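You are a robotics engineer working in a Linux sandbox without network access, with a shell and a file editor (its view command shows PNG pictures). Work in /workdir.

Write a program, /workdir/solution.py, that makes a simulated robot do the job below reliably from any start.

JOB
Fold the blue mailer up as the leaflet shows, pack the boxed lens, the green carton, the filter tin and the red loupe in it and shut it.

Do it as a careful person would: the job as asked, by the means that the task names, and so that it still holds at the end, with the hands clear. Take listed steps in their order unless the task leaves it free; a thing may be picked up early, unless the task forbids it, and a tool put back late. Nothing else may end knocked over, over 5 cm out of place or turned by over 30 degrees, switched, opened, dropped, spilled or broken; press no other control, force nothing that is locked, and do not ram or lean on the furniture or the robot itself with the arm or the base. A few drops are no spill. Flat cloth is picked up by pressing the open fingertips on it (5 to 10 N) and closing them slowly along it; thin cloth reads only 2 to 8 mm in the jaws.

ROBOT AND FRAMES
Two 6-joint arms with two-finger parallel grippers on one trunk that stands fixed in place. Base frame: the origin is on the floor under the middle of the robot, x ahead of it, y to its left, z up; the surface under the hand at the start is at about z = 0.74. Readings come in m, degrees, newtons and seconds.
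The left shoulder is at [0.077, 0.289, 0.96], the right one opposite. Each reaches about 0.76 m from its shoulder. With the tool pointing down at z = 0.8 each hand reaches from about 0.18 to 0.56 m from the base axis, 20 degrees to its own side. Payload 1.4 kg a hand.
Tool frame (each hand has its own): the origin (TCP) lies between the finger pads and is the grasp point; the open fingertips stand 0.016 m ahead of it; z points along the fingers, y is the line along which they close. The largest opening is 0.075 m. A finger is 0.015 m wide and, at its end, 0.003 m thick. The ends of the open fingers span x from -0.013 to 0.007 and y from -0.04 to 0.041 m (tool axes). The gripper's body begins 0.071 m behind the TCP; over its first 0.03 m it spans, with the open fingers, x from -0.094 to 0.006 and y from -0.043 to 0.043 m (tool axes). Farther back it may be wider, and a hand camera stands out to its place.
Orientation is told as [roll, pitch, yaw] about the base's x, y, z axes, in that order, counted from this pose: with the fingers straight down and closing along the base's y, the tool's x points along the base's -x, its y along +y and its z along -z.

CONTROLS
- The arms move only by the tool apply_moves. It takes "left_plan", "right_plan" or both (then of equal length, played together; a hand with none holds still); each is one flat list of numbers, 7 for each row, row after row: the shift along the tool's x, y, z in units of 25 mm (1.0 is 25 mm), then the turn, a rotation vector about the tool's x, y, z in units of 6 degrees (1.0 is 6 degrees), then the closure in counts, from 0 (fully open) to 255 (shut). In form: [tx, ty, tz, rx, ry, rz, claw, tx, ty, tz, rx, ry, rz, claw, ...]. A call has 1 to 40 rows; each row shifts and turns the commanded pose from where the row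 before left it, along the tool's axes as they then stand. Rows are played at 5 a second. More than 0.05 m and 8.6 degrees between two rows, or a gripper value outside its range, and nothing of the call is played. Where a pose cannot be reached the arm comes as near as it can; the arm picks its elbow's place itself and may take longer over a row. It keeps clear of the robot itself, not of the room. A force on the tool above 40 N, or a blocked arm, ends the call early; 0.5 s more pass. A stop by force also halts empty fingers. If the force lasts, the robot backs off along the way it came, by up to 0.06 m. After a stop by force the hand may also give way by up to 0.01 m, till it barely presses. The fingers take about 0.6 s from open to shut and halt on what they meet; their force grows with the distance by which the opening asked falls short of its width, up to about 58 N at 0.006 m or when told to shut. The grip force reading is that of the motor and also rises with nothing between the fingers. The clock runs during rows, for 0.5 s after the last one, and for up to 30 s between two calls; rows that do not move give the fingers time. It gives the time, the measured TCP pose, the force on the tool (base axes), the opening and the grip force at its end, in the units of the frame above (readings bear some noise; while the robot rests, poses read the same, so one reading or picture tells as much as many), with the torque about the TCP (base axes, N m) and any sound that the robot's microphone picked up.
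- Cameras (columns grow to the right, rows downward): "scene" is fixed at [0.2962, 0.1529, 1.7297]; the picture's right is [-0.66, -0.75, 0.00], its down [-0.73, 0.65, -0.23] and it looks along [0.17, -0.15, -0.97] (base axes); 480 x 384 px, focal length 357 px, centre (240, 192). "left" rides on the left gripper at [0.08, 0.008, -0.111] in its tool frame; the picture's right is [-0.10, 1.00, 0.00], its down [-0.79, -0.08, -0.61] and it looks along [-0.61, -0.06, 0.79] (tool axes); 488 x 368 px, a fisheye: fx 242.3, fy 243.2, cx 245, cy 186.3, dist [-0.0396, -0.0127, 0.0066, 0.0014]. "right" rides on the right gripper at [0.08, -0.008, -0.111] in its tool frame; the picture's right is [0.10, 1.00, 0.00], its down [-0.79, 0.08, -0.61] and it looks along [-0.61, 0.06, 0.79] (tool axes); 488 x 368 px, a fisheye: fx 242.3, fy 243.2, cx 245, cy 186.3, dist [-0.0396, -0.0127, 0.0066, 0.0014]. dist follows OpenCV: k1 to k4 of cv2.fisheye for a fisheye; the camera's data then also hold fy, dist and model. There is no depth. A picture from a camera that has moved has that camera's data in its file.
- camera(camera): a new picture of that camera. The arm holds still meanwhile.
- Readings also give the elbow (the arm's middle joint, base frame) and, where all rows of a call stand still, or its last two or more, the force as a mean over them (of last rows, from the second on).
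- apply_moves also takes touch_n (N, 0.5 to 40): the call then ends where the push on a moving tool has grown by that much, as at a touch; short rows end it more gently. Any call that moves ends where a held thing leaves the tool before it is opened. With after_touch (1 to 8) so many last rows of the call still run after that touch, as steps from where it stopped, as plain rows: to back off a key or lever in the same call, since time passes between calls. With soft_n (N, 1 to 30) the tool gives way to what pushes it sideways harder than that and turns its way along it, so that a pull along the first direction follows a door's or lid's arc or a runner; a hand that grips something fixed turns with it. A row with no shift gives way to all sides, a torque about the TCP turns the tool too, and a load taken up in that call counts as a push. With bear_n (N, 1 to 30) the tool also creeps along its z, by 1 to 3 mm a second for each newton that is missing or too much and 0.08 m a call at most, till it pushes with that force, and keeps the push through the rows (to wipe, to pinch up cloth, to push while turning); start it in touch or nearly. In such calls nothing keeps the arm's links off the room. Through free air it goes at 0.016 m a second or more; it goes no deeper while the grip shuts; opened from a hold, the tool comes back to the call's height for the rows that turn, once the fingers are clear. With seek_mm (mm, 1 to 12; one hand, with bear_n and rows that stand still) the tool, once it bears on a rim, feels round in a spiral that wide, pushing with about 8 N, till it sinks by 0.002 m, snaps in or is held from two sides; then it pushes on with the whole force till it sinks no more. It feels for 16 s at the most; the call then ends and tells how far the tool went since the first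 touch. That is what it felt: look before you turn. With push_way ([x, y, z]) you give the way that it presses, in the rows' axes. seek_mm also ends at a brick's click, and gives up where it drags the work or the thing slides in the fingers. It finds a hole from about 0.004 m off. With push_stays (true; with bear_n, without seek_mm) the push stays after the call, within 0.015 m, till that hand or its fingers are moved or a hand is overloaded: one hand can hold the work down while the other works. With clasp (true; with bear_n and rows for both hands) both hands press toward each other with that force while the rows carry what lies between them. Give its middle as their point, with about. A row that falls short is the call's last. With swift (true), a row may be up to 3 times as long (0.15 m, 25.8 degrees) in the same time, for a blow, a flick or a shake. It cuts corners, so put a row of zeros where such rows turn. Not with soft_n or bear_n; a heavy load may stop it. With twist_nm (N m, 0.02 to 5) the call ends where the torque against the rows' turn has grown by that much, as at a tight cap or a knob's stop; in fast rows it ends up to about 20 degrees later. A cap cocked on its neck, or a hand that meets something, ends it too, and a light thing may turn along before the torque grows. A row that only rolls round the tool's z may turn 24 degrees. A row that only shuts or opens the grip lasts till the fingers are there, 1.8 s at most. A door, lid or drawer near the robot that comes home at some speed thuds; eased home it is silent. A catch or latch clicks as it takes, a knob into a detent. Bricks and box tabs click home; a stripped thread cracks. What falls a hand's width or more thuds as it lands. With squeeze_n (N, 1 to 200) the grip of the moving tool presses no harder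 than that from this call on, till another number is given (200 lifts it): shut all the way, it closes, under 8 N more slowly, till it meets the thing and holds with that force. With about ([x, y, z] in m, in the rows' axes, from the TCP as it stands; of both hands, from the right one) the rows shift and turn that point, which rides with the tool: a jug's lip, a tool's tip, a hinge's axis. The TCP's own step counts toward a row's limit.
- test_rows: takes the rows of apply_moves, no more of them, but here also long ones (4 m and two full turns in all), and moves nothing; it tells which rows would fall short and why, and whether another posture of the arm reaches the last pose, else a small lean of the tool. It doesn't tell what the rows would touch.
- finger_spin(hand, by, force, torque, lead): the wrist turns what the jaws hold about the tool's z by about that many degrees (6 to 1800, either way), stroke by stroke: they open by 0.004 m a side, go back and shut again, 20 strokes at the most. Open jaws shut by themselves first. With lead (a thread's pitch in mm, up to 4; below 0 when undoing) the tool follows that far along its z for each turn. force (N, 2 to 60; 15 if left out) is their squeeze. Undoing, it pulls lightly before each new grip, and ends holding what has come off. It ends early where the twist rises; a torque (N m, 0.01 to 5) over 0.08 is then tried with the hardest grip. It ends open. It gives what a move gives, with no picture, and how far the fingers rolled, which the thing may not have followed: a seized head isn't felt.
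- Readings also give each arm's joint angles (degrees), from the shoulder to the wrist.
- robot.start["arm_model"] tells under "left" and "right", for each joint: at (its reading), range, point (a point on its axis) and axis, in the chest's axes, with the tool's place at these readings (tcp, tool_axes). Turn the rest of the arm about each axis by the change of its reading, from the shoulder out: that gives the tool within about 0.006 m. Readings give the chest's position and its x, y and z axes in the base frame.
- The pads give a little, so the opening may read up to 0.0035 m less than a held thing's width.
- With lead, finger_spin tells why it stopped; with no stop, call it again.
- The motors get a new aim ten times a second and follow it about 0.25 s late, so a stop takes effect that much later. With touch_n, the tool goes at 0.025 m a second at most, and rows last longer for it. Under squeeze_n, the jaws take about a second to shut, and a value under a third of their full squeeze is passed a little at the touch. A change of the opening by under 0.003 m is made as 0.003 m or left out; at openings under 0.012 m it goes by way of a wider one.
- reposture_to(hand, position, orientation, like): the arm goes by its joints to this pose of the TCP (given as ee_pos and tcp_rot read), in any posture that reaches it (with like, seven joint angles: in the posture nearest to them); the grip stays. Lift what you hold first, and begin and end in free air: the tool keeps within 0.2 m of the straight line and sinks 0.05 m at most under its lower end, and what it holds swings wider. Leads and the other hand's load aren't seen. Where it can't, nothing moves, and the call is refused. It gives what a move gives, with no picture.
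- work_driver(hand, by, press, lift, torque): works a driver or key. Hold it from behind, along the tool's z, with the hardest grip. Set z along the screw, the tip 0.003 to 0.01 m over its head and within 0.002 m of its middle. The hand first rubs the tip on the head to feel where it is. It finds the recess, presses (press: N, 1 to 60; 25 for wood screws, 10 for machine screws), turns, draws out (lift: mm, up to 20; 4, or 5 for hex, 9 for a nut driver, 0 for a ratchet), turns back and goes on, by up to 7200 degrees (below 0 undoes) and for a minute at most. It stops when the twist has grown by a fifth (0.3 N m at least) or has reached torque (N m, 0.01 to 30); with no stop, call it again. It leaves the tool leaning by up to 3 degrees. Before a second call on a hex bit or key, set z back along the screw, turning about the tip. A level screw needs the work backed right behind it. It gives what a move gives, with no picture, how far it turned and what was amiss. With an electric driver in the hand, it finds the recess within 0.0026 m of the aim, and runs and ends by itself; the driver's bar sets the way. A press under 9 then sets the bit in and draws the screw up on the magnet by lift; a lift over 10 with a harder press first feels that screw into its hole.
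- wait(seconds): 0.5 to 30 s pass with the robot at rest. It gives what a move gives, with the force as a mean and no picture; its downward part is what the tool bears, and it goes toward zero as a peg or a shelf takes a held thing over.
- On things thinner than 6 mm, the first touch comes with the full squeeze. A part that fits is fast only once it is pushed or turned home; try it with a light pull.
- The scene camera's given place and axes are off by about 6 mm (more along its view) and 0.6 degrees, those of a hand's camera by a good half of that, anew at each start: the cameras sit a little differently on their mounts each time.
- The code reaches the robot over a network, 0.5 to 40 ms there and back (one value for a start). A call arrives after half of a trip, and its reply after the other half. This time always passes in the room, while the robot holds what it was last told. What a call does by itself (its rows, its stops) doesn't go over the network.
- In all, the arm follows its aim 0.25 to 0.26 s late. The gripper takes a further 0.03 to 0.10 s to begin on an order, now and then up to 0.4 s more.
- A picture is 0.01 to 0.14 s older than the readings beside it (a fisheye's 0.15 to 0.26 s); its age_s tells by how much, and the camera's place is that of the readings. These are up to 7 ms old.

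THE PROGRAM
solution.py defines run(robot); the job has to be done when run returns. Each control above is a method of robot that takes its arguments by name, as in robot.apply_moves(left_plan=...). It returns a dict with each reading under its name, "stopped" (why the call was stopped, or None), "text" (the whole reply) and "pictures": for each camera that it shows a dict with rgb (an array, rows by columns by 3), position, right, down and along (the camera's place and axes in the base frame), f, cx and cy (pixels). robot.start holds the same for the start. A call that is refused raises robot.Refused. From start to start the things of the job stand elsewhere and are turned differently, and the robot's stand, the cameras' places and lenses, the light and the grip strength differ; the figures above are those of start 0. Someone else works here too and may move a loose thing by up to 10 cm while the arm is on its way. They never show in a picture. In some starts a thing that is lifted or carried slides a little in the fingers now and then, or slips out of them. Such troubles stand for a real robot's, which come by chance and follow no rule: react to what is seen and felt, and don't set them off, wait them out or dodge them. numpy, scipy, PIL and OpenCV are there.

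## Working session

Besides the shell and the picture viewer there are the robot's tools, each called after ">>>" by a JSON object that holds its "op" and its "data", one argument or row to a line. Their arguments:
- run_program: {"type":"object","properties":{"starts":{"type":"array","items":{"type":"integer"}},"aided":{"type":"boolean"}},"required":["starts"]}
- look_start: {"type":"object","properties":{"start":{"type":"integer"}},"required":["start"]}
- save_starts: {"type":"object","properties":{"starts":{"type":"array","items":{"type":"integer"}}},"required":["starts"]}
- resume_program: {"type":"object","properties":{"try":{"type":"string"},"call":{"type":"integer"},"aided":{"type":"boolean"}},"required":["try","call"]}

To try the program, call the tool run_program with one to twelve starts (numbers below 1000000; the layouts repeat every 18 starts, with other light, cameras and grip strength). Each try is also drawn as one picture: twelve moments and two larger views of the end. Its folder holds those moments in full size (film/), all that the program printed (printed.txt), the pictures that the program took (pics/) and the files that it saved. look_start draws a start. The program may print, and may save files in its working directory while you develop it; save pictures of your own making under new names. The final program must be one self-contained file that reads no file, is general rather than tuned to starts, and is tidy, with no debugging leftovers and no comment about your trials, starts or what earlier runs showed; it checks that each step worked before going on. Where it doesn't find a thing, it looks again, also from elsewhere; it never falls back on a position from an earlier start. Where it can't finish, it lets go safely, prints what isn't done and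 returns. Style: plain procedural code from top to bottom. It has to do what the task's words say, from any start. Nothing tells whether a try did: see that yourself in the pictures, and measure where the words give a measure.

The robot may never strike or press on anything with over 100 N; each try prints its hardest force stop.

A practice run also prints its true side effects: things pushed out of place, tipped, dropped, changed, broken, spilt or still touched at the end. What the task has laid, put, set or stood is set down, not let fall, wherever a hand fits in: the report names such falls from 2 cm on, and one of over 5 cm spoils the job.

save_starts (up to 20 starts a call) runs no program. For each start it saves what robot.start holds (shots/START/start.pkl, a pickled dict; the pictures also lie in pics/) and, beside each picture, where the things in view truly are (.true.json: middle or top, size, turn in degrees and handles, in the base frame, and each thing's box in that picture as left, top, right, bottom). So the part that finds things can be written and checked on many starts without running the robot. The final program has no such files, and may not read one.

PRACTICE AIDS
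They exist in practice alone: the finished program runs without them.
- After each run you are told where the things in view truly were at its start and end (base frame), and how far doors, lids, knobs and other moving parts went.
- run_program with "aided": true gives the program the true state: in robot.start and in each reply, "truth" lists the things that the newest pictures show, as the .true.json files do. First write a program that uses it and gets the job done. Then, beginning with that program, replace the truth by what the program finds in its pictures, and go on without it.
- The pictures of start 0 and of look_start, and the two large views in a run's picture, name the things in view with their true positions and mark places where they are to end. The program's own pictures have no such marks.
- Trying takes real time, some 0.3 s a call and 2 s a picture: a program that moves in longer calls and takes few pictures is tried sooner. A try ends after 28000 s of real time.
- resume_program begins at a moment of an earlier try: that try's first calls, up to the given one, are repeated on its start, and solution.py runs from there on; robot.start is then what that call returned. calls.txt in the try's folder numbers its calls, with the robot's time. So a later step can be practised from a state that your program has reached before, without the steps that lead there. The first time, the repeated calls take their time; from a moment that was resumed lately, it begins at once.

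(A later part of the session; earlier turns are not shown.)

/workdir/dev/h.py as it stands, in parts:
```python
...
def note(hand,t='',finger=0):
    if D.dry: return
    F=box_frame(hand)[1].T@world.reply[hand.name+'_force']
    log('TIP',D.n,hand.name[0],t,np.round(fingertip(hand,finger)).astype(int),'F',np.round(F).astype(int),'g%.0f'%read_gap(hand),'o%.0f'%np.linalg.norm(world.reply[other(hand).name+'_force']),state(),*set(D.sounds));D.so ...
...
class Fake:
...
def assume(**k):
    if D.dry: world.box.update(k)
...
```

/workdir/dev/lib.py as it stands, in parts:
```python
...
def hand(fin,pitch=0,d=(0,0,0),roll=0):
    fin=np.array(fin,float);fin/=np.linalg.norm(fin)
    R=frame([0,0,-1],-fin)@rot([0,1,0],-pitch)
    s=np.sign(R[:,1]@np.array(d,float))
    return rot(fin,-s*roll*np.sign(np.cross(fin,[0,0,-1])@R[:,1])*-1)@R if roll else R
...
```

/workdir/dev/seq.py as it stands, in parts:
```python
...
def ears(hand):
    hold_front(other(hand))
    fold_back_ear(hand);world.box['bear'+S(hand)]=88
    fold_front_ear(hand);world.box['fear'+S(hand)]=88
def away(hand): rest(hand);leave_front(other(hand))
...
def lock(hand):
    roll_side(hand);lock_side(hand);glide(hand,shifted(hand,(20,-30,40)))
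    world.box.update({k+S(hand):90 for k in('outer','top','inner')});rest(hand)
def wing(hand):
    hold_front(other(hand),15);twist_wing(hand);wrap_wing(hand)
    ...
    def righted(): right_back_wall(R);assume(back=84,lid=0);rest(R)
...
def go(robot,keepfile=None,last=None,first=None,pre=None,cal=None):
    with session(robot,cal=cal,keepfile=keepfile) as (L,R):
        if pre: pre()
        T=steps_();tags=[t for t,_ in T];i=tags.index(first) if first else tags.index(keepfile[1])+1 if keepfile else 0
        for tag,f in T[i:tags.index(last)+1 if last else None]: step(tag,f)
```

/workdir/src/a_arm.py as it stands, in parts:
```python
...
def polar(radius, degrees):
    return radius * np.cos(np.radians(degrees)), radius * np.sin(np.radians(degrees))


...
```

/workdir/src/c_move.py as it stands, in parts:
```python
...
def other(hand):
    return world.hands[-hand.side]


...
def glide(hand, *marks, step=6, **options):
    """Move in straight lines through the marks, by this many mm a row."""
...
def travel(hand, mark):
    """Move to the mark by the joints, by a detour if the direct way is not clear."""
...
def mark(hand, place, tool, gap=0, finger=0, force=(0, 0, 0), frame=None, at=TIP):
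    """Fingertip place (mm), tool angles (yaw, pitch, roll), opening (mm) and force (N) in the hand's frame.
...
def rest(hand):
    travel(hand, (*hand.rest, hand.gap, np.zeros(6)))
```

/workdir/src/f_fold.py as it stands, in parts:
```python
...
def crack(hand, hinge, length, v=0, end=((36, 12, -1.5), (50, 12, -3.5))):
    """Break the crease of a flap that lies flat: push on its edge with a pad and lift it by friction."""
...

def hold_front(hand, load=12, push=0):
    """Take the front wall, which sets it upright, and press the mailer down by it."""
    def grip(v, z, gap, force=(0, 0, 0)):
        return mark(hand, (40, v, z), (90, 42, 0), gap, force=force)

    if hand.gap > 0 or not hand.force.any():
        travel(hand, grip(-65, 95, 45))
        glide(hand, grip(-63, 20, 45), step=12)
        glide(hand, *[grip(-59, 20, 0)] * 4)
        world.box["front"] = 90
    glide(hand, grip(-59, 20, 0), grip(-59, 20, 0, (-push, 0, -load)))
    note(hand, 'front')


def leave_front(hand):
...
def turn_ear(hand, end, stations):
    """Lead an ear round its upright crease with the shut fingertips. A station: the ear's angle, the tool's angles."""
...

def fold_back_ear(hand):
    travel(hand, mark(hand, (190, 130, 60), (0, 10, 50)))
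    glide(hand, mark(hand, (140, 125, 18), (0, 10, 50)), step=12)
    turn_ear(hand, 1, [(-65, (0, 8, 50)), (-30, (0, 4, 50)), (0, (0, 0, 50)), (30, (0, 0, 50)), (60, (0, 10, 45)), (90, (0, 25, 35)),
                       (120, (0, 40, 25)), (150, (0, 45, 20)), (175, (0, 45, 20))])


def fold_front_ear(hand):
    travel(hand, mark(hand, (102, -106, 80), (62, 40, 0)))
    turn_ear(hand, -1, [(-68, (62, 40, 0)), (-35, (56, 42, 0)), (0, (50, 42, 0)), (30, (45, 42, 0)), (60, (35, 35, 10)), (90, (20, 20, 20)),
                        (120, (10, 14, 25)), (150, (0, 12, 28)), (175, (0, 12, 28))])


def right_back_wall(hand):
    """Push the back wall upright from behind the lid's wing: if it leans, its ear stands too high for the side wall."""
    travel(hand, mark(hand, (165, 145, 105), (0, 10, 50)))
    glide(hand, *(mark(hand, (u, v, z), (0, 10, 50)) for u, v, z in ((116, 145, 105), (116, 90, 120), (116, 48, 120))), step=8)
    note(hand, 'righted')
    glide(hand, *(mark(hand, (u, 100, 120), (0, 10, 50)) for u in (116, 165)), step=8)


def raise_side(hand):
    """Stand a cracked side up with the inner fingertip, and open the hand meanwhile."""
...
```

```bash
cd /workdir; cat dev/seq.py; cat dev/h.py; cat dev/ed.py
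```

```text
exec(open('/workdir/dev/h.py').read())
def clear_table():
    for name in ITEMS:
        if abs(world.items[name][1])<0.34 or cKDTree(card_points(world.box)[:,:2]).query(world.items[name][:2])[0]<0.07:
            for _ in range(2):
                park(name);want=world.items[name];snap();true_items()
                if np.hypot(*np.subtract(want,world.items[name])[:2])<0.02: break
def S(h): return h.name[0].upper()
def ears(hand):
    hold_front(other(hand))
    fold_back_ear(hand);world.box['bear'+S(hand)]=88
    fold_front_ear(hand);world.box['fear'+S(hand)]=88
def away(hand): rest(hand);leave_front(other(hand))
def side(hand):
    hold_front(other(hand),20,5)
    crack(hand,155,63,-35,((32,11,-1),(40,8,-2)))
    hold_front(other(hand))
    raise_side(hand)
def lock(hand):
    roll_side(hand);lock_side(hand);glide(hand,shifted(hand,(20,-30,40)))
    world.box.update({k+S(hand):90 for k in('outer','top','inner')});rest(hand)
def wing(hand):
    hold_front(other(hand),15);twist_wing(hand);wrap_wing(hand)
def lidhand(): return world.hands[1 if abs(wrap(world.box['yaw']))<90 else -1]
def steps_():
    L,R=world.hands[1],world.hands[-1]
    def cal(): measure_robot();set_gauge();true_items()
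    def tuck(): fold_tuck(lidhand());assume(tuck=94)
    def back(): fold_back_wall(lidhand());assume(tuck=86)
    def righted(): right_back_wall(R);assume(back=84,lid=0);rest(R)
    return [('cal',cal),('clear',clear_table),('station',station_mailer),('crack',lambda:start_front_wall(other(lidhand()))),('tuck',tuck),('back',back),
      ('front',lambda:fold_front_wall(other(lidhand()))),('turn',lambda:turn_mailer(lidhand(),max(.39,world.far-.36),0)),
      ('earsL',lambda:(ears(L),away(L))),('earsR',lambda:(ears(R),rest(R))),('righted',righted),('sideR',lambda:side(R)),('lockR',lambda:lock(R)),
      ('wingR',lambda:(wing(R),away(R))) if 0 else ('offR',lambda:leave_front(L)),('sideL',lambda:side(L)),('lockL',lambda:lock(L)),('wingL',lambda:(wing(L),away(L))),('wingR',lambda:(wing(R),away(R))),
      *[(n.split()[1],lambda n=n:(pack(n),snap(),item_state())) for n in ITEMS],('shut',lambda:(shut_lid(R),snap(),item_state()))]
def go(robot,keepfile=None,last=None,first=None,pre=None,cal=None):
    with session(robot,cal=cal,keepfile=keepfile) as (L,R):
        if pre: pre()
        T=steps_();tags=[t for t,_ in T];i=tags.index(first) if first else tags.index(keepfile[1])+1 if keepfile else 0
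        for tag,f in T[i:tags.index(last)+1 if last else None]: step(tag,f)
# dev harness: exec()s the parts of src/ into this namespace
import glob,pickle,json,sys,os,copy
sys.path.insert(0,'/workdir/dev')
for _f in sorted(glob.glob('/workdir/src/[a-y]_*.py')): exec(compile(open(_f).read(),_f,'exec'))
import model as _m
np.set_printoptions(suppress=True,linewidth=200,precision=3)
D=SimpleNamespace(dry=False,n=0,truth={},pics=[],sounds=[],warn={},tag='')
def log(*a):
    if D.dry: return
    with open('log.txt','a') as f: print(*a,file=f)
class Spy:
    def __init__(s,r):
        s.r=r;s.start=r.start;s.Refused=getattr(r,'Refused',KeyError);s.eat(r.start)
    def eat(s,r):
        for t in r.get('truth',[]): D.truth[t['name'].replace('blue mailer ','')]=t
        for k in ('sound','sounds','heard'):
            if r.get(k): D.sounds.append(str(r[k]))
        D.sounds+=[l for l in r.get('text','').split('\n') if 'click' in l or 'thud' in l]
    def __getattr__(s,n):
        def f(**k):
            r=getattr(s.r,n)(**k);D.n+=1;s.eat(r)
            if n=='camera' and not D.dry: D.pics.append(dict(n=D.n,tag=D.tag,cam=k['camera'],pic=r['pictures'][k['camera']],truth=r.get('truth'),reply={a:b for a,b in world.reply.items() if a not in('pictures','truth','text')},box=dict(world.box)))
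            return r
        return f
def true_angles(): return {n:D.truth[w]['now'] for n,w in _m.TRUE.items() if w in D.truth}
def true_box():
    if D.dry: return
    m=D.truth['blue mailer'];world.box.update(x=m['centre'][0],y=m['centre'][1],yaw=m['yaw'],**true_angles());true_items()
def state():
    m=D.truth['blue mailer'];a=true_angles();old=getattr(D,'shown',{});a.update(X=m['centre'][0]*1000,Y=m['centre'][1]*1000,yaw=m['yaw'],tilt=m['tilt'])
    ch={k:v for k,v in a.items() if abs(v-old.get(k,0))>=1.5};D.shown={**old,**ch}
    return ' '.join(f'{k}={v:.0f}' for k,v in ch.items())
def note(hand,t='',finger=0):
    if D.dry: return
    F=box_frame(hand)[1].T@world.reply[hand.name+'_force']
    log('TIP',D.n,hand.name[0],t,np.round(fingertip(hand,finger)).astype(int),'F',np.round(F).astype(int),'g%.0f'%read_gap(hand),'o%.0f'%np.linalg.norm(world.reply[other(hand).name+'_force']),state(),*set(D.sounds));D.sounds=[]
def snap(*cams):
    for c in cams or ('scene',): world.robot.camera(camera=c)
def keep(name):
    if D.dry: return
    log('TIP == keep',name,'call',D.n,state())
    pickle.dump(dict(w={k:v for k,v in vars(world).items() if k not in('robot','reply')},n=D.n,truth=D.truth),open(f'keep_{name}.pkl','wb'))
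def old_cal(hand,B):
    hand.true=SimpleNamespace(at=B['at']-B['off'],range=B['rng'],points=B['pt'],axes=B['ax'],tcp=B['tcp'],R=B['R'],sag=B['sag'],mount_turn=B['mR'],mount_shift=B['mt']);hand.level=TABLE;take_over(hand)
def begin(robot,cal=None,keepfile=None):
    world.robot=Spy(robot);world.reply=robot.start;world.box={};world.far=0.6;world.items={};world.scene_error=np.zeros(6)
    if keepfile:
        k=pickle.load(open(glob.glob(f'/workdir/runs/{keepfile[0]}*/keep_{keepfile[1]}.pkl')[0],'rb'));vars(world).update(k['w']);D.n=k['n'];D.truth={**k['truth'],**D.truth}
        for h in world.hands.values(): vars(h).setdefault('friction',FRICTION_BAND);vars(h).setdefault('level',TABLE+(0.0028 if keepfile[0]=='079' else 0));vars(h).setdefault('load',None);h.force=h.force if len(h.force)==6 else wrench(h.force,h.aim[1]@TIP)
        if D.dry: D.truth=k['truth'];robot.sync()
        else: world.reply=world.robot.wait(seconds=0.5)
    else:
        world.hands={1:make_hand('left',1),-1:make_hand('right',-1)}
        if cal:
            B=pickle.load(open(f'/workdir/dev/{cal}.pkl','rb'))
            for h in world.hands.values(): old_cal(h,B[h.name])
    if (cal or keepfile) and not hasattr(world.hands[1],'rest'): v=look('scene');[choose_rest(h,v) for h in world.hands.values()]
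    if cal or keepfile: dry,D.dry=D.dry,False;true_box();D.dry=dry
    return world.hands[1],world.hands[-1]
def finish():
    if not D.dry: pickle.dump(D.pics,open('pics.pkl','wb'))
    for k,v in D.warn.items(): print('  near',k,v)
def panel_points():
    if not hasattr(D,'pp'):
        D.pp={}
        for n,v in _m.PAN.items():
            P=np.array(v[3],np.float32);g=np.mgrid[P[:,0].min():P[:,0].max()+1:6,P[:,1].min():P[:,1].max()+1:6].reshape(2,-1).T
            e=np.vstack([np.linspace(a,b,int(np.linalg.norm(a-b)/4)+2) for a,b in zip(P,np.roll(P,1,0))])
            g=np.vstack([e]+[p for p in g if cv2.pointPolygonTest(P,tuple(map(float,p)),False)>0]);D.pp[n]=np.c_[g/1000,np.zeros(len(g))]
    F=_m.frames(world.box);R=rot(Z,world.box['yaw']);t=np.array([world.box['x'],world.box['y'],.7415])
    return {n:(P@F[n][0].T+F[n][1])@R.T+t for n,P in D.pp.items()}
_send=send
def send(hand,path,**k):
    if D.dry and world.box:
        from scipy.spatial import cKDTree
        o=other(hand);O=arm_balls(o,o.q,o.gap);q=hand.q;PP=panel_points();names=sum([[n]*len(P) for n,P in PP.items()],[]);T=cKDTree(np.vstack(list(PP.values())))
        for p,R,gap,F in path:
            q,e=true_solve(hand,p,R,q);B=arm_balls(hand,q,gap);C=B[np.r_[2:11,13:len(B)]];d,i=T.query(C[:,:3]);d-=C[:,3]
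            at=np.round(box_frame(hand)[1].T@(p+R@TIP-box_frame(hand)[0])*1000).astype(int)
            for key,v,lim in [('other',ball_gap(B,O)*1e3,20),('trunk',min(trunk_gap(B),trunk_gap(arm_balls(hand,q+lead(hand,q,F),gap)))*1e3,12),('cmdother',ball_gap(arm_balls(hand,q+lead(hand,q,F),gap),arm_balls(o,o.q+lead(o,o.q,o.force),o.gap))*1e3,10),('joint',joint_margin(hand.arm,q),4),('miss',-e*1e3,-1),('table',(C[:,2]-C[:,3]).min()*1e3-740,3),(names[i[d.argmin()]],d.min()*1e3,4)]:
                kk=(D.tag,hand.name[0],key)
                if v<lim and v<D.warn.get(kk,(1e9,))[0]: D.warn[kk]=(round(v),at)
    return _send(hand,path,**k)
class Fake:
    def __init__(s,n):
        s.start=pickle.load(open(f'/workdir/shots/{n}/start.pkl','rb'));s.r=dict(s.start,text='',stopped=None);D.dry=True
        s.start['truth']=json.load(open(f'/workdir/shots/{n}/pics/000_scene.true.json'))['things']
    def sync(s):
        for h in world.hands.values():
            p,R=chain(h.arm,h.q)[:2]
            s.r.update({h.name+'_ee_pos':p,h.name+'_tcp_rot':Rotation.from_matrix(R@DOWN).as_euler('xyz',degrees=True),h.name+'_gripper_width':max(h.gap,0.002),h.name+'_joint angles':np.insert(h.q,2,0)})
        world.reply=s.r
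    def apply_moves(s,**k): s.sync();return s.r
    def camera(s,camera): return dict(s.r,pictures=s.start['pictures'])
    def wait(s,seconds): return s.r
def assume(**k):
    if D.dry: world.box.update(k)
def record(f):
    """run f in a dry run; returns the balls of every row"""
    global send
    out=[];s0=send
    def s1(hand,path,**k):
        q=hand.q
        for p,R,gap,F in path: q=true_solve(hand,p,R,q)[0];out.append(arm_balls(hand,q,gap))
        return _send(hand,path,**k)
    send=s1
    try: f()
    finally: send=s0
    return out
def best_hold(hand,path,cands,n=6,gap=0):
    from scipy.spatial import cKDTree
    P=np.vstack(path[::2]);res=[];PP=np.vstack(list(panel_points().values()));T=cKDTree(PP[PP[:,2]>.748])
    for place,tool in cands:
        m=mark(hand,place,tool,gap);q,e=true_solve(hand,*m[:2])
        if e>1e-3: continue
        B=arm_balls(hand,q,gap/1000);g=[ball_gap(B,P)*1e3-10,(T.query(B[:,:3])[0]-B[:,3]).min()*1e3+5,min(trunk_gap(B),trunk_gap(arm_balls(hand,q+lead(hand,q,wrench(-20*Z,m[1]@TIP)),gap/1000)))*1e3+3,joint_margin(hand.arm,q)*2,((B[:,2]-B[:,3])[np.r_[2:11,13:len(B)]].min()-.74)*1e3+20]
        res.append((round(min(g)),place,tool,np.round(g)))
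    for r in sorted(res,key=lambda r:-r[0])[:n]: print(*r)
from contextlib import contextmanager
@contextmanager
def session(robot,cal=None,keepfile=None):
    try: yield begin(robot,cal,keepfile)
    except Exception as e:
        import traceback
        tb=' < '.join(f'{f.name}:{f.lineno}' for f in traceback.extract_tb(e.__traceback__)[:1:-1])
        msg=f'TIP FAIL {type(e).__name__} {e} | {tb} | '+' '.join(l for l in world.reply.get('text','').split('\n') if 'reach' in l or 'short' in l)[:400]
        msg+=' '.join(f" {h.name[0]}:{np.round(fingertip(h))} F{world.reply[h.name+'_force']} q{np.round(h.q)}" for h in world.hands.values()) if world.box else ''
        log(msg,'' if D.dry else state());D.dry and print(msg)
    finally: finish()
def step(tag,f,*a,**k):
    D.tag=tag;f(*a);assume(**k);snap();true_box();keep(tag)

def true_items():
    for n in ITEMS:
        if n in D.truth: world.items[n]=(*D.truth[n]['centre'][:2],D.truth[n]['yaw'])
def item_state():
    o,A=box_frame(world.hands[1])
    log('TIP items',*[f"{n.split()[1]}{np.round(A.T@(np.array(D.truth[n]['centre'])-o)*1000).astype(int)} {wrap(D.truth[n]['yaw']-world.box['yaw'],180):.0f} t{D.truth[n]['tilt']}" for n in ITEMS if n in D.truth])

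def overlay(view,box,pose=None,k=2):
    o=cv2.resize(np.uint8(view.rgb),None,fx=k,fy=k,interpolation=cv2.INTER_CUBIC)
    for rim in card_rims(box,view.t): cv2.polylines(o,[np.int32((project(view,rim,pose)+.5)*k*16-8)],True,(255,255,0),1,cv2.LINE_AA,4)
    return o
def mont(ims,n=4,W=1440,path='/tmp/v.png'):
    w=W//n;h=int(w*ims[0].shape[0]/ims[0].shape[1]);ims=[cv2.resize(i,(w,h),interpolation=cv2.INTER_AREA) for i in ims];ims+=[ims[0]*0]*(-len(ims)%n)
    cv2.imwrite(path,np.vstack([np.hstack(ims[i:i+n]) for i in range(0,len(ims),n)])[...,::-1])
PIV={'front':(0,-59),'back':(0,59),'lid':(0,117.3),'tuck':(0,232),'fear':(90,-88.3),'bear':(90,88.3),'outer':(93,0),'top':(151.5,0),'inner':(158,0),'wing':(82,173)}
def true_state(T,fresh=None):
    """pose and angles in the true base frame"""
    m=T['blue mailer'];ang={n:T[w]['now'] for n,w in _m.TRUE.items() if w in T};P=panel_poses(dict(x=0,y=0,yaw=0,**ang));A=[[0,0]];B=[m['centre'][:2]]
    for n,w in _m.TRUE.items():
        if w in T and (fresh is None or w in fresh) and (n in('front','back','outerL','outerR') or abs(ang.get(PANELS[n].parent,0))+abs(ang.get(PANELS[PANELS[n].parent].parent,0))+abs(ang.get('back',0))*(n in('tuck','wingL','wingR'))<1):
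            p=PIV[n.rstrip('LR')];A.append((P[n][0]@[p[0]*(-1 if n[-1]=='L' else 1)/1e3,p[1]/1e3,0]+P[n][1])[:2]);B.append(T[w]['pivot'][:2])
    A=np.array(A);B=np.array(B);a=A-A.mean(0);b=B-B.mean(0)
    yaw=np.degrees(np.arctan2((a[:,0]*b[:,1]-a[:,1]*b[:,0]).sum(),(a*b).sum())) if len(A)>3 else m['yaw']
    yaw=m['yaw']+np.clip(wrap(yaw-m['yaw']),-.5,.5);c=(B.mean(0)-rot(Z,yaw)[:2,:2]@A.mean(0));c=m['centre'][:2]+np.clip(c-m['centre'][:2],-5e-4,5e-4)
    return dict(x=c[0],y=c[1],yaw=yaw,**ang)
def to_mine(x,y,yaw):
    d,s=getattr(world,'gauge',(0,np.zeros(2)));return (*(rot(Z,d)[:2,:2]@[x,y]+s),yaw+d)
def truth_box():
    b=true_state(D.truth,D.fresh);b['x'],b['y'],b['yaw']=to_mine(b['x'],b['y'],b['yaw']);return b
def set_gauge():
    if D.dry: return
    b=true_state(D.truth,D.fresh);d=wrap(world.box['yaw']-b['yaw']);world.gauge=(d,np.array([world.box['x'],world.box['y']])-rot(Z,d)[:2,:2]@[b['x'],b['y']])
    log('TIP gauge %.1f %.1f yaw %.2f far %.3f'%((world.box['x']-b['x'])*1e3,(world.box['y']-b['y'])*1e3,d,world.far))
def true_box():
    if not D.dry: world.box.update(truth_box());true_items()
def true_items():
    for n in ITEMS:
        if n in D.truth: world.items[n]=to_mine(*D.truth[n]['centre'][:2],D.truth[n]['yaw'])
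D.fresh=None
_look=look
def look(name):
    v=_look(name)
    if not D.dry:
        if D.pics[-1]['truth']: D.fresh={t['name'].replace('blue mailer ','') for t in D.pics[-1]['truth']}
        D.pics[-1].update(view={k:x for k,x in vars(v).items() if k not in('rgb','blue','free')},free=np.packbits(v.free>0),gauge=getattr(world,'gauge',None),all=dict(D.truth),items=dict(world.items))
    return v
def snap(*cams):
    for c in cams or ('scene',): look(c)
def sub(f,a,b,n=1):
    f='/workdir/'+f;s=open(f).read();assert s.count(a)>=1,(f,a);open(f,'w').write(s.replace(a,b) if n==0 else s.replace(a,b,n))
def fun(f,name,new):
    """replace (or append) a top-level function"""
    import re
    f='/workdir/'+f;s=open(f).read();m=re.search(rf'^def {name}\(.*?(?=^\n\n\S|\Z)',s,re.S|re.M)
    s=s[:m.start()]+new.strip('\n')+'\n'+s[m.end():] if m else s.rstrip('\n')+'\n\n\n'+new.strip('\n')+'\n'
    open(f,'w').write(s)
```

```bash
cd /workdir; cat src/b_blank.py src/c_move.py
```

```text
# ---------------------------------------------------------------- the mailer

def arc(x, y, radius, first, last, count):
    return [np.add((x, y), polar(radius, angle)) for angle in np.linspace(first, last, count)]


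def rim_points(corners, step):
    """Points (m) round a flat outline (mm), about this many mm apart."""
    corners = np.c_[np.array(corners), np.zeros(len(corners))]
    return np.vstack([np.linspace(a, b, int(np.linalg.norm(b - a) / step) + 1, endpoint=False)
                      for a, b in zip(corners, np.roll(corners, -1, 0))]) / 1000


def make_panels():
    """Each panel of the flat blank: its parent, a point and the axis of its crease, its outline (mm).

    The origin is the middle of the base, y points to the lid and x to the right.
    """
    panels = {
        "base": (None, (0, 0), X, [(-93, -59), (93, -59), (93, 59), (-93, 59)]),
        "front": ("base", (0, -59), -X, [(-90, -117), *arc(0, -117, 10.5, 180, 0, 7), (90, -117), (90, -59), (-90, -59)]),
        "back": ("base", (0, 59), X, [(-90, 59), (90, 59), (90, 117), (-90, 117)]),
        "lid": ("back", (0, 117), X, [(-83, 117), (83, 117), (83, 232), (-83, 232)]),
        "tuck": ("lid", (0, 232), X, [(-78, 232), (78, 232), *arc(58, 263, 20, 0, 90, 5), *arc(-58, 263, 20, 90, 180, 5)]),
    }
    for sign, side in ((1, "R"), (-1, "L")):
        for name, parent, x, outline in (
                ("fear", "front", 90, [(90, -116), (121, -113), (145, -99), (145, -62), (90, -61)]),
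                ("bear", "back", 90, [(90, 61), (145, 62), (145, 99), (121, 113), (90, 116)]),
                ("outer", "base", 93, [(93, -59.5), (151.5, -59.5), (151.5, 59.5), (93, 59.5)]),
                ("top", "outer" + side, 151.5, [(151.5, -57), (158, -57), (158, 57), (151.5, 57)]),
                ("inner", "top" + side, 158, [(158, -56), (215, -54), (215, 54), (158, 56)]),
                ("wing", "lid", 82, [(82, 120), (95, 123), (110, 134), (122, 150), (131, 167), (131, 209), (82, 225)])):
            panels[name + side] = (parent, (sign * x, 0), -sign * Y, [(sign * a, b) for a, b in outline][::sign])
    return {name: SimpleNamespace(parent=parent, pivot=np.array([*pivot, 0]) / 1000, axis=axis, rim=rim_points(outline, 5))
            for name, (parent, pivot, axis, outline) in panels.items()}


PANELS = make_panels()


def panel_poses(box):
    """Axes and origin of each panel in the base frame, for a mailer at this place and with these fold angles."""
    poses = {}
    for name, panel in PANELS.items():
        if panel.parent is None:
            poses[name] = rot(Z, box["yaw"]), np.array([box["x"], box["y"], TABLE + 0.0015])
        else:
            (R, t), fold = poses[panel.parent], rot(panel.axis, box.get(name, 0))
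            poses[name] = R @ fold, t + R @ (panel.pivot - fold @ panel.pivot)
    return poses


def card_points(box):
    """Points all over the card."""
    points = []
    for name, (R, t) in panel_poses(box).items():
        rim = PANELS[name].rim
        points += [(rim * share + rim.mean(0) * (1 - share)) @ R.T + t for share in (1, 0.75, 0.5, 0.25)]
    return np.vstack(points)




# ---------------------------------------------------------------- the things to pack

def make_item(size, place, pitch):
    """Size (mm), place in the mailer (mm to the left and to the back) and the pitch of the hand that gets it there."""
    round_ = size[0] == size[1]
    corners = arc(0, 0, 0.5, 0, 345, 24) if round_ else [(0.5, 0.5), (-0.5, 0.5), (-0.5, -0.5), (0.5, -0.5)]
    return SimpleNamespace(size=size, round=round_, outline=np.multiply(corners, size[:2]) / 1000, place=place, pitch=pitch)


ITEMS = {"red loupe": make_item((38, 38, 28), (-33, 35), 43), "boxed lens": make_item((52, 36, 27), (28, 33), 43),
         "filter tin": make_item((45, 45, 20), (35, -18), 27), "green carton": make_item((56, 34, 22), (-29, -16), 27)}


def item_points(name):
    """Points on the rim and the top of a thing."""
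    item, (x, y, yaw) = ITEMS[name], world.items[name]
    rim = np.vstack(np.linspace(item.outline, np.roll(item.outline, 1, 0), 2 if item.round else 8))
    layers = [np.c_[rim * share, np.full(len(rim), item.size[2] * height / 1000)] for share, height in ((1, 0.4), (1, 1), (0.4, 1))]
    return np.vstack(layers) @ rot(Z, yaw).T + [x, y, TABLE]
# ---------------------------------------------------------------- moving

FRICTION_BAND = np.array([0.25, 0.7, 0.5, 0.45, 0.45, 0.35])    # degrees that a joint trails its command
PLAY = np.array([0, 0, 0, 0.6, 0.6, 0.6])                        # degrees per N m that the readings miss
GIVE = np.degrees(1 / np.array([75, 75, 75, 11, 11, 10])) + PLAY  # degrees per N m in all
MOST_LEAD = 0.108                                                # a command farther ahead counts as blocked
TIP = np.array([0.004, 0, 0.0135])                               # the shut fingertips in the tool frame
PALM = np.array([0.006, 0, -0.071])                               # the palm's edge on the camera's side
SWEEP = np.array([7, 7, 6, 4, 3, 2])                             # mm that the hand moves for a degree of each joint
OPEN = 75


def read_pose(hand):
    turn = Rotation.from_euler("xyz", world.reply[hand.name + "_tcp_rot"], degrees=True)
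    return np.array(world.reply[hand.name + "_ee_pos"]), turn.as_matrix() @ DOWN


def read_joints(hand):
    return solve(hand.arm, *read_pose(hand), np.array(world.reply[hand.name + "_joint angles"])[JOINTS])[0]


def read_gap(hand):
    return world.reply[hand.name + "_gripper_width"] * 1000


def wrench(force, lever):
    return np.r_[force, np.cross(lever, force)]


def measured_pose(hand):
    q = read_joints(hand)
    _, R, J, _ = chain(hand.arm, q)
    return true_pose(hand, q + PLAY * (J.T @ wrench(world.reply[hand.name + "_force"], R @ TIP)))


def take_over(hand):
    """Go on from where the readings say that the hand is."""
    hand.sent, hand.q = read_pose(hand), read_joints(hand)
    hand.aim, hand.force, hand.trail = true_pose(hand, hand.q), np.zeros(6), np.zeros(6)


def make_hand(name, side):
    arm = read_arm(world.robot.start, name)
    hand = SimpleNamespace(name=name, side=side, arm=arm, true=bent_arm(arm, np.zeros(60)), load=None,
                           friction=FRICTION_BAND, level=TABLE + 0.0025)
    hand.gap = read_gap(hand) / 1000
    take_over(hand)
    return hand


def other(hand):
    return world.hands[-hand.side]


def lead(hand, q, force):
    """How far the joint commands have to lie ahead for the hand to press with this force and torque."""
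    J = chain(hand.arm, q)[2]
    ahead = GIVE * (J.T @ force)
    return ahead * MOST_LEAD / max(np.linalg.norm(J[:3] @ np.radians(ahead)), MOST_LEAD)


def send(hand, path, **options):
    """Play a path of true TCP poses, each with an opening and the force that the tips are to press with."""
    rows, sources = [], []
    for index, (p, R, gap, force) in enumerate(path):
        q, miss = true_solve(hand, p, R, hand.q)
        if miss > 0.004:
            break
        hand.trail = np.clip(hand.trail + (q - hand.q) / 0.15, -1, 1)
        hand.q, hand.aim, hand.gap, hand.force = q, (p, R), gap, force
        q = q + lead(hand, q, force) + hand.friction * hand.trail
        first, last = hand.sent, chain(hand.arm, np.clip(q, *(hand.arm.range + [0.5, -0.5]).T))[:2]
        count = steps(first, last, 0.045, 8)
        for k in range(1, count + 1):
            (p0, R0), hand.sent = hand.sent, between(first, last, k / count)
            rows.append([*(R0.T @ (hand.sent[0] - p0) / 0.025), *(np.degrees(rotvec(R0.T @ hand.sent[1])) / 6),
                         np.clip(255 * (1 - gap * 1000 / OPEN), 0, 255)])
            sources.append(index)
    for k in range(0, len(rows), 40):
        plan = [float(value) for row in rows[k:k + 40] for value in row]
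        world.reply = world.robot.apply_moves(**{hand.name + "_plan": plan}, **options)
        why = world.reply["stopped"]
        if why:                            # a stop makes both arms slack
            partner = other(hand)
            pressing = (*partner.aim, partner.gap, partner.force)
            take_over(hand)
            take_over(partner)
            row = re.search(r"row (\d+).*held thing left", why)
            if row and not hand.load:      # card that gives way between the fingers reads as a thing that left them
                if pressing[3].any():
                    glide(partner, pressing)
                return send(hand, path[sources[min(k + int(row[1]) - 1, len(rows) - 1)]:], **options)
            raise Trouble(f"the {hand.name} arm was stopped: {why}")
        if "out of reach" in world.reply["text"]:
            take_over(hand)
            raise Trouble(f"a pose is out of the {hand.name} arm's reach")
    if miss > 0.004:
        raise Trouble(f"a pose is out of the {hand.name} arm's reach")


def glide(hand, *marks, step=6, **options):
    """Move in straight lines through the marks, by this many mm a row."""
    path, last = [], (*hand.aim, hand.gap, hand.force)
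    for mark in marks:
        count = max(steps(last, mark, step / 1000, 5), int(np.linalg.norm(mark[3] - last[3]) / 3) + 1)
        for share in np.arange(1, count + 1) / count:
            path.append((*between(last, mark, share), *(a + (b - a) * share for a, b in zip(last[2:], mark[2:]))))
        last = mark
    send(hand, path, **options)


def obstacles(hand, but=None):
    """What the hand has to keep clear of: the other arm, and points on the card and the things."""
    partner = other(hand)
    points = [item_points(name) for name in world.items if name not in (but, hand.load)]
    points.append(card_points(world.box) if world.box else np.zeros((1, 3)))
    return arm_balls(partner, partner.q, partner.gap), cKDTree(np.vstack(points))


def clearance(hand, q, gap, around, floor=TABLE + 0.03):
    """The least distance of the arm from the other arm, the trunk, the table, the leaflet, the card and the things."""
    balls = arm_balls(hand, q, gap)
    return min(ball_gap(balls, around[0]) - 0.01, trunk_gap(balls), (balls[:, 2] - balls[:, 3]).min() - floor,
               (np.maximum(world.far + 0.03 + 0.25 * (balls[:, 2] - TABLE) - balls[:, 0], np.abs(balls[:, 1]) - 0.35) - balls[:, 3]).min(),
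               (around[1].query(balls[:, :3])[0] - balls[:, 3]).min())


def ease(hand, marks, around):
    """How well the arm can take these poses: its least room (mm) or twice its least joint margin (degrees)."""
    q, rooms = None, []
    for p, R, gap, _ in marks:
        q, miss = true_solve(hand, p, R, q)
        if miss > 0.001:
            return -100
        rooms += [clearance(hand, q, gap, around, 0) * 1000, 2 * joint_margin(hand.arm, q)]
    return min(rooms)


def joint_line(a, b):
    return np.linspace(a, b, int(np.abs((b - a) / [3, 3, 3, 5, 5, 7]).max()) + 2)[1:]


def find_way(hand, goal, gap):
    """The shortest clear way to these joint angles that leads over some postures scattered round the direct one."""
    around, chance, count = obstacles(hand), np.random.default_rng(0), 400
    ends = [(q, clearance(hand, q, gap, around) - 0.003) for q in (hand.q, goal)]

    def clear(q):
        wanted = min(0.025, *(room + np.abs(q - end).max() / 1500 for end, room in ends))
        return clearance(hand, q, gap, around) > wanted

    if all(map(clear, joint_line(hand.q, goal))):
        return joint_line(hand.q, goal)
    scatter = chance.normal(size=(count, 6)) * np.linspace(10, 130, count)[:, None] / SWEEP
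    nodes = np.clip(hand.q + chance.random((count, 1)) * (goal - hand.q) + scatter, *(hand.arm.range + [5, -5]).T)
    nodes = np.array([hand.q, *filter(clear, nodes), goal])
    costs = cdist(nodes * SWEEP, nodes * SWEEP) + 20
    costs[-1, -1] = 0
    queue, ways = [(0, 0, 0, None)], {}
    for _ in range(4000):
        if not queue:
            break
        _, cost, node, before = heapq.heappop(queue)
        leg = [] if before is None or node in ways else list(joint_line(nodes[before], nodes[node]))
        if node not in ways and all(map(clear, leg[::3] + leg[1::3] + leg[2::3])):
            ways[node] = ways.get(before, []) + leg
            if node == len(nodes) - 1:
                return ways[node]
            for after in set(range(len(nodes))) - set(ways):
                heapq.heappush(queue, (cost + costs[node, after] + 1.5 * costs[after, -1], cost + costs[node, after], after, node))
    raise Trouble(f"no clear way for the {hand.name} arm")


def travel(hand, mark):
    """Move to the mark by the joints, by a detour if the direct way is not clear."""
    goal, miss = true_solve(hand, *mark[:2])
    if miss > 0.002:
        raise Trouble(f"a pose is out of the {hand.name} arm's reach")
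    way = find_way(hand, goal, OPEN / 1000 if hand.load else max(hand.gap, mark[2]))
    send(hand, [(*true_pose(hand, q), *mark[2:]) for q in way[:-1]] + [mark])


def tool_axes(yaw, pitch, roll):
    return rot(Z, yaw) @ rot(Y, roll) @ rot(X, pitch) @ np.array([[0, -1, 0], [-1, 0, 0], [0, 0, -1]])


def own_frame(hand, x=0.0, y=0.0, heading=0.0):
    """A hand's frame on the table: u to its own side, v away from the robot, z up."""
    return np.array([x, y, hand.level]), rot(Z, heading) @ np.c_[hand.side * Y, X, Z]


def box_frame(hand):
    """The hand's frame in the middle of the mailer's base, along its edges."""
    return own_frame(hand, world.box["x"], world.box["y"], wrap(world.box["yaw"], 90))


def mark(hand, place, tool, gap=0, finger=0, force=(0, 0, 0), frame=None, at=TIP):
    """Fingertip place (mm), tool angles (yaw, pitch, roll), opening (mm) and force (N) in the hand's frame.

    At no yaw the fingers' fins point along v and they close along u. Pitch leans the hand toward the robot,
    roll to its own side. The place is that of the outer fingertip (finger 1), the inner one (-1) or their middle.
    """
    origin, axes = frame or box_frame(hand)
    R = tool_axes(*tool)
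    p = np.array(place) / 1000 - R @ (TIP - Y * finger * gap / 2000)
    R = axes @ R @ np.diag([1, -hand.side, 1])
    return origin + axes @ p, R, gap / 1000, wrench(axes @ force, R @ at)


def fingertip(hand, finger=0, frame=None):
    """Where the fingertip is, in mm in the hand's frame."""
    origin, axes = frame or box_frame(hand)
    p, R = measured_pose(hand)
    return axes.T @ (p + R @ (TIP + Y * hand.side * finger * read_gap(hand) / 2000) - origin) * 1000


def shifted(hand, shift=(0, 0, 0), gap=None):
    """The hand's present aim, shifted by these mm in its frame and with no force."""
    gap = hand.gap if gap is None else gap / 1000
    return hand.aim[0] + box_frame(hand)[1] @ shift / 1000, hand.aim[1], gap, np.zeros(6)


def rest(hand):
    travel(hand, (*hand.rest, hand.gap, np.zeros(6)))
```

```bash
cd /workdir; cat src/g_pack.py; cat dev/opt.py; cat t.sh; ./t.sh 1 | tail -30
```

```text
# ---------------------------------------------------------------- packing and shutting

def grasp_mark(hand, frame, pitch, gap, back=0, up=0, roll=0):
    """The hand on a thing that stands at the frame's origin, or drawn back and up from there (mm)."""
    return mark(hand, (0, -2 - back, 7 + up), (0, pitch, roll), gap, frame=frame)


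def way_in(hand, frame, pitch, gap):
    back, up = polar(65, 90 - pitch)
    return [grasp_mark(hand, frame, pitch, gap, back, up + 25), grasp_mark(hand, frame, pitch, gap, 10, 25),
            grasp_mark(hand, frame, pitch, gap)]


def grasps(name, pitches, turns):
    """Ways to take a thing, the easiest first: (ease, hand, heading, pitch). At no turn it is taken by its ends."""
    x, y, yaw = world.items[name]
    headings = range(-160, 181, 20) if ITEMS[name].round else [yaw + 90 + turn for turn in turns]
    found = []
    for hand in world.hands.values():
        around = obstacles(hand, name)
        for heading, pitch in itertools.product(headings, pitches):
            room = ease(hand, way_in(hand, own_frame(hand, x, y, heading), pitch, OPEN), around)
            found.append((min(room, 50) + 30 * min(hand.side * y, 0) - pitch / 10, hand, heading, pitch))
    return sorted(found, key=lambda grasp: -grasp[0])


def pick(hand, name, heading, pitch):
    frame = own_frame(hand, *world.items[name][:2], heading)
    marks = way_in(hand, frame, pitch, OPEN)
    travel(hand, marks[0])
    snap(hand.name)
    glide(hand, *marks[1:])
    glide(hand, *[grasp_mark(hand, frame, pitch, 0)] * 8, squeeze_n=8)
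    note(hand, 'grip')
    hand.load = name
    glide(hand, grasp_mark(hand, frame, pitch, 0, 0, 10), grasp_mark(hand, frame, pitch, 0, 20, 100), step=10)
    note(hand, 'lifted')
    snap(hand.name)


def lower_into_mailer(hand, name):
    item, box = ITEMS[name], world.box
    origin = np.array([box["x"], box["y"], 0]) + rot(Z, box["yaw"]) @ [-item.place[0], item.place[1], 0] / 1000
    frame = own_frame(hand, *origin[:2], box["yaw"] + 90)
    way = ((50, 105, 0), (50, 45, 0), (30, 15, 0), (5, 7, 0)) if item.place[1] > 0 else ((10, 105, 8), (9, 33, 8), (6, 15, 3), (4, 5, 0))
    roll = -5 * np.sign(hand.side * item.place[0])       # away from the wall and the wing

    def marks(gap):
        return [grasp_mark(hand, frame, item.pitch + lean, gap, back, up, roll) for back, up, lean in (*way, (0, 3, 0))]

    travel(hand, marks(0)[0])
    glide(hand, *marks(0)[1:])
    note(hand, 'set')
    gap, hand.load = item.size[0] + 6, None
    glide(hand, *[marks(gap)[-1]] * 4, *marks(gap)[-2::-1], squeeze_n=200)
    note(hand, 'out')
    world.items[name] = (*origin[:2], box["yaw"])
    rest(hand)


def park(name):
    """Stand a thing at the side of the table, turned so that it can be packed from there."""
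    item, plans = ITEMS[name], []
    for room, hand, heading, pitch in grasps(name, (0, 15, 30, 45), (0, 90, 180, 270))[:3]:
        turn = 0 if item.round else wrap(heading - world.items[name][2] - 90, 180)
        around = obstacles(hand, name)
        for x, facing, flip in itertools.product((0.39, 0.45, 0.51, 0.57), range(-60, 61, 30), (1, -1)):
            put, take = (own_frame(hand, x, 0.4 * hand.side, facing + extra) for extra in (turn * flip, 0))
            rooms = [ease(hand, way_in(hand, frame, lean, OPEN), around) for frame, lean in ((put, pitch), (take, item.pitch))]
            plans.append((min(room, *rooms) + min(*rooms, 70) / 4, hand, heading, pitch, put, facing))
    _, hand, heading, pitch, put, facing = max(plans, key=lambda plan: plan[0])
    log('TIP','park', name, _, hand.name, heading, pitch, put[0], facing)
    pick(hand, name, heading, pitch)
    travel(hand, way_in(hand, put, pitch, 0)[0])
    glide(hand, *way_in(hand, put, pitch, 0)[1:])
    hand.load = None
    marks = way_in(hand, put, pitch, OPEN)
    glide(hand, *[marks[-1]] * 3, *marks[-2::-1], squeeze_n=200)
    world.items[name] = (*put[0][:2], facing + 90)
    rest(hand)


def pack(name):
    if grasps(name, [ITEMS[name].pitch], (0, 180))[0][0] < 8:
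        park(name)
        snap(); true_box()
    room, hand, heading, pitch = grasps(name, [ITEMS[name].pitch], (0, 180))[0]
    log('TIP',name, room, hand.name, heading, pitch)
    pick(hand, name, heading, pitch)
    lower_into_mailer(hand, name)


def astride(hand, lid, tuck, lean, gap, on_lid=4, on_tuck=1.5):
    """One fingertip on the lid and one on the tuck flap, to both sides of their crease."""
    (along, out), (down, front) = (np.array([polar(1, angle + 90), polar(1, angle)]) for angle in (lid, lid + tuck))
    back = np.linalg.solve(np.c_[along, down], 2 * (out - front) - polar(gap, lean))[0]
    v, z = 59 + (115 - back) * along + 2 * out
    return mark(hand, (0, v, z), (90, 25, -lean), gap, 1, (0, *(-on_lid * out - on_tuck * front)))


def shut_lid(hand):
    """Lead the lid down with one finger while the other keeps the tuck flap in, then press the lid home."""
    def tip(v, z, lean, gap, load=0):
        return mark(hand, (0, v, z), (90, 25, -lean), gap, 1, (0, 0, -load))

    travel(hand, tip(68, 215, 0, 48))
    glide(hand, tip(68, 178, 0, 48))
    for a in [(0, 105, 0, 42, 0, 2), (15, 110, 3, 40, 3), (30, 114, 6, 38), (45, 117, 12, 38), (58, 120, 20, 38), (67, 120, 25, 38), (75, 118, 28, 38)]:
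        glide(hand, astride(hand, *a)); note(hand, a[:2], 1)
    for a in [(-18, 80, 10, 55, 4), (-26, 70, -5, 70, 5), (-32, 60, -8, 70, 6), (-32, 60, -8, 70, 14), (-32, 60, -8, 70), (-32, 100, -8, 70)]:
        glide(hand, tip(*a)); note(hand, a, 1)
    rest(hand)
exec(open('/workdir/dev/h.py').read())
def cloud(boxes):
    P=[];N=[];b0=world.box
    for b in boxes:
        world.box=dict(b0,**b)
        for n,p in panel_points().items():
            p=p[p[:,2]>.7445];P.append(p);N+=[n]*len(p)
    world.box=b0
    return cKDTree(np.vstack(P)),N
def rate(hand,m,T,skip=(0,1),cap=30):
    q,e=true_solve(hand,*m[:2])
    if e>1e-3: return -99,'reach'
    B=arm_balls(hand,q,m[2]);o=other(hand);C=np.delete(B,[*skip,*[k+11 for k in skip]],0);d,i=T[0].query(C[:,:3]);d=(d-C[:,3])*1e3
    return min((d.min(),T[1][i[d.argmin()]]),(trunk_gap(B)*1e3-5,'trunk'),(ball_gap(B,arm_balls(o,o.q,o.gap))*1e3-12,'other'),(joint_margin(hand.arm,q)*2.,'joint'),((C[:,2]-C[:,3]).min()*1e3-737,'table'),(cap,'ok'))
def dp(hand,stations,tools,maxturn=22,skip=(0,1),cap=20,pen=0.02):
    """stations: (mark maker, list of box states). Maximises a soft minimum of the clearances."""
    A=np.array([tool_axes(*t) for t in tools]);ang=np.degrees(np.arccos(np.clip((np.einsum('aij,bij->ab',A,A)-1)/2,-1,1)))
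    step=np.where(ang<=maxturn,pen*ang**2/10,1e9);cost=0;back=[];R=[]
    for f,boxes in stations:
        T=cloud(boxes);r=[rate(hand,f(t),T,skip,cap) for t in tools];R.append(r);c=np.exp((cap-np.maximum([x[0] for x in r],-40))/5)
        if len(R)>1: tot=cost[:,None]+step;back.append(tot.argmin(0));cost=tot.min(0)+c
        else: cost=c
    k=[cost.argmin()]
    for b in back[::-1]: k.append(b[k[-1]])
    for r,i in zip(R,k[::-1]): print(tools[i],round(r[i][0]),r[i][1],end=' | ')
    print()
#!/bin/bash
# t.sh [N]: logs of the last N runs
for d in $(ls -d /workdir/runs/*|tail -${1:-1}); do echo "# $d"; grep -h TIP $d/log.txt | sed 's/TIP //; s/  */ /g; s/\[ /[/g' | grep -E "${2:-.}"; done
338 r righted [115 47 119] F [0 3 -1] g0 o15 back=82
== keep righted call 341 
342 l front [45 -60 11] F [3 -2 22] g2 o1 
346 r 1.5 [197 -38 34] F [7 1 4] g57 o22 topR=21 innerR=25
347 r crack [167 -36 42] F [1 0 -1] g57 o22 outerR=17
350 l front [47 -57 11] F [0 0 12] g2 o1 outerR=4 topR=9 innerR=12 fearL=65
352 r low [230 -10 5] F [0 0 1] g0 o12 
353 r under [202 -11 4] F [1 0 1] g0 o14 
354 r (106, 12) [194 -10 25] F [0 1 0] g0 o14 outerR=10 topR=13 innerR=16
355 r (96, 22) [180 -8 42] F [2 0 -1] g0 o13 outerR=13 topR=19 innerR=23
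356 r (82, 34) [162 -6 50] F [3 0 -1] g0 o13 outerR=26 wingR=52
357 r (73, 48) [137 -5 67] F [3 -2 -1] g10 o12 bearR=75 outerR=51 innerR=20
358 r (71, 66) [115 -4 80] F [3 1 1] g35 o12 bearR=82 outerR=71 topR=14 innerR=15 wingR=67
359 r (71, 80) [99 -5 83] F [3 0 2] g55 o12 bearR=87 outerR=84 topR=10 innerR=10 wingR=89
360 r (71, 88) [91 -6 83] F [5 -2 2] g55 o11 fearR=90 bearR=91 outerR=90 innerR=8 wingR=102
== keep sideR call 361 
362 r (92, 73) [77 -8 79] F [3 0 1] g55 o13 bearR=93 topR=25 innerR=26 wingR=54
363 r (89, 73) [72 -10 77] F [4 0 2] g55 o14 topR=33 innerR=27
364 r (83, 69) [67 -9 69] F [2 1 4] g52 o13 bearR=98 topR=52
365 r (78, 61) [68 -8 59] F [2 -1 6] g46 o15 fearR=93 bearR=96 topR=41 innerR=66
366 r (75, 65) [67 2 64] F [0 0 1] g43 o15 fearR=89 bearR=87 outerR=83 topR=44 innerR=59
367 r (60, 63) [55 3 62] F [3 -3 3] g46 o12 bearR=93 outerR=89 innerR=54
368 r (56, 48) [53 9 48] F [2 -2 5] g43 o13 back=71 topR=35 innerR=82
369 r (58, 38) [57 10 42] F [3 -5 10] g39 o12 fearR=91 topR=28 innerR=98
370 r (63, 29) [61 11 41] F [3 -11 21] g36 o13 bearR=92 topR=22 innerR=106
371 r (69, 22) [65 11 41] F [5 -15 27] g33 o14 fearR=93 topR=21 innerR=110
372 r (76, 18) [69 10 39] F [6 -19 27] g30 o13 back=73 fearR=90 bearR=90 innerR=113
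373 r (15, 18, 3) [98 10 40] F [5 -20 29] g29 o14 topR=22
374 r (15, 0, 3) [98 10 40] F [5 -19 29] g27 o14 
FAIL Trouble the right arm was stopped: stopped in row 4 (right hand): the force on the tool passed its limit at 45 N (the readings are from after the stop); the commanded pose is now the measured one | send:93 < send:83 < glide:109 < lock_side:245 < lock:20 < <lambda>:33 < step:131 | l:[48. -57. 12.] F[0.3, 0.4, -0.4] q[31. 28. 131. -3. 54. -51.] r:[84. 12. 41.] F[-2.4, -3.9, 3.4] q[41. 28. 128. -10. 120. 34.] back=74 topR=25 fearL=63 X=389
```

```bash
cd /workdir; cat > /tmp/e.py <<'E'
import sys;sys.path.insert(0,'/workdir/dev');from ed import *
F='src/f_fold.py'
fun(F,'hold_front','''
def hold_front(hand, load=12, push=0):
    """Take the front wall, which sets it upright, and press the mailer down by it."""
    def grip(v, z, gap, force=(0, 0, 0)):
        return mark(hand, (30, v, z), (90, 38, 0), gap, force=force)

    if hand.gap > 0 or not hand.force.any():
        travel(hand, grip(-65, 95, 45))
        glide(hand, grip(-63, 25, 45), step=12)
        glide(hand, *[grip(-59, 25, 0)] * 4)
        world.box["front"] = 90
    glide(hand, grip(-59, 25, 0), grip(-58, 25, 0, (-push, 0, -load)))
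    note(hand, 'front')
''')
fun(F,'fold_back_ear','''
def fold_back_ear(hand):
    travel(hand, mark(hand, (190, 130, 60), (15, 10, 55)))
    glide(hand, mark(hand, (140, 125, 18), (15, 10, 58)), step=12)
    turn_ear(hand, 1, [(-65, (15, 10, 58)), (-30, (15, 5, 58)), (0, (10, 0, 56)), (30, (5, 0, 56)), (60, (-5, 0, 58)),
                       (90, (-20, 5, 58)), (120, (-30, 15, 55)), (150, (-30, 30, 50)), (173, (-25, 42, 45))])
''')
fun(F,'fold_front_ear','''
def fold_front_ear(hand):
    travel(hand, mark(hand, (102, -106, 80), (60, 40, -5)))
    turn_ear(hand, -1, [(-68, (60, 40, -5)), (-35, (54, 42, -5)), (0, (48, 45, 0)), (30, (42, 45, 10)), (60, (38, 42, 22)),
                        (90, (30, 35, 32)), (120, (20, 25, 40)), (150, (5, 15, 42)), (173, (0, 12, 42))])
''')
fun(F,'right_back_wall','''
def at_lid(hand, out, angle, gap, load=0):
    """A mark on the lid, with the back wall folded by this angle, or so many mm farther out along the fingers."""
    up, aside = polar(out, 68)
    v, z = polar(102 + up, angle)
    return mark(hand, (62 + aside, 59 + v, z), (90, 68, 90 - angle), gap, force=(0, 0, -load))


def hold_lid(hand):
    """Take the lid from the side and hold the back wall upright: if it leans, its ear stands too high for the side wall."""
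    angle = world.box["back"]
    travel(hand, at_lid(hand, 110, angle, 60))
    glide(hand, at_lid(hand, 0, angle, 60), step=12)
    glide(hand, *[at_lid(hand, 0, angle, 0)] * 4, at_lid(hand, 0, 92, 0), at_lid(hand, 0, 92, 0, 8))
    world.box["back"] = 90
    note(hand, 'lid')


def leave_lid(hand):
    glide(hand, at_lid(hand, 0, 90, 0), *[at_lid(hand, 0, 88, 45)] * 3)
    glide(hand, at_lid(hand, 100, 88, 45), step=12)
    rest(hand)
''')
S='dev/seq.py'
sub(S,"""def side(hand):
    hold_front(other(hand),20,5)
    crack(hand,155,63,-35,((32,11,-1),(40,8,-2)))
    hold_front(other(hand))
    raise_side(hand)""","""def scrack(hand):
    hold_front(other(hand),20,5)
    crack(hand,155,63,-35,((32,11,-1),(40,8,-2)))
    away(hand)
def side(hand):
    hold_lid(other(hand))
    raise_side(hand)""")
sub(S,"for k in('outer','top','inner')});rest(hand)","for k in('outer','top','inner')});rest(hand);leave_lid(other(hand))")
s=open('/workdir/dev/seq.py').read()
a=s.index("      ('earsL',");b=s.index("      *[(n.split()")
s=s[:a]+"""      ('earsL',lambda:ears(L)),('crackL',lambda:scrack(L)),('earsR',lambda:ears(R)),('crackR',lambda:scrack(R)),('sideR',lambda:side(R)),('lockR',lambda:lock(R)),
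      ('sideL',lambda:side(L)),('lockL',lambda:lock(L)),('wingL',lambda:(wing(L),away(L))),('wingR',lambda:(wing(R),away(R))),
"""+s[b:]
s=s.replace("    def righted(): right_back_wall(R);assume(back=84,lid=0);rest(R)\n","")
open('/workdir/dev/seq.py','w').write(s)
E
python3 /tmp/e.py; cat > solution.py <<'E'
exec(open('/workdir/dev/seq.py').read())
def run(robot): go(robot,('091','turn'),last='lockL')
if __name__=='__main__': run(Fake(0))
E
cd /tmp && time python3 /workdir/solution.py
```

```text
TIP FAIL Trouble a pose is out of the right arm's reach | travel:178 < fold_back_ear:194 < ears:11 < <lambda>:34 < step:131 |  l:[ 30. -58.  25.] F[-0.1, 0.7, 0.4] q[ 37.  26. 126.   3.  60. -47.]  r:[374. -93. 167.] F[0.5, 0.1, 0.1] q[-16.  -1. 119.  57.  90.   1.]
  near ('earsL', 'r', 'front') (-8, array([ 30, -59,  25]))
  near ('earsL', 'l', 'bearL') (-2, array([128,  66,  18]))
  near ('earsL', 'l', 'fearL') (-7, array([123, -76,  18]))
  near ('earsL', 'l', 'front') (-1, array([ 53, -51,  18]))
  near ('crackL', 'r', 'front') (-5, array([ 30, -58,  25]))
  near ('earsR', 'l', 'front') (-7, array([ 30, -58,  25]))
real	0m2.545s
user	0m2.504s
sys	0m0.069s
```

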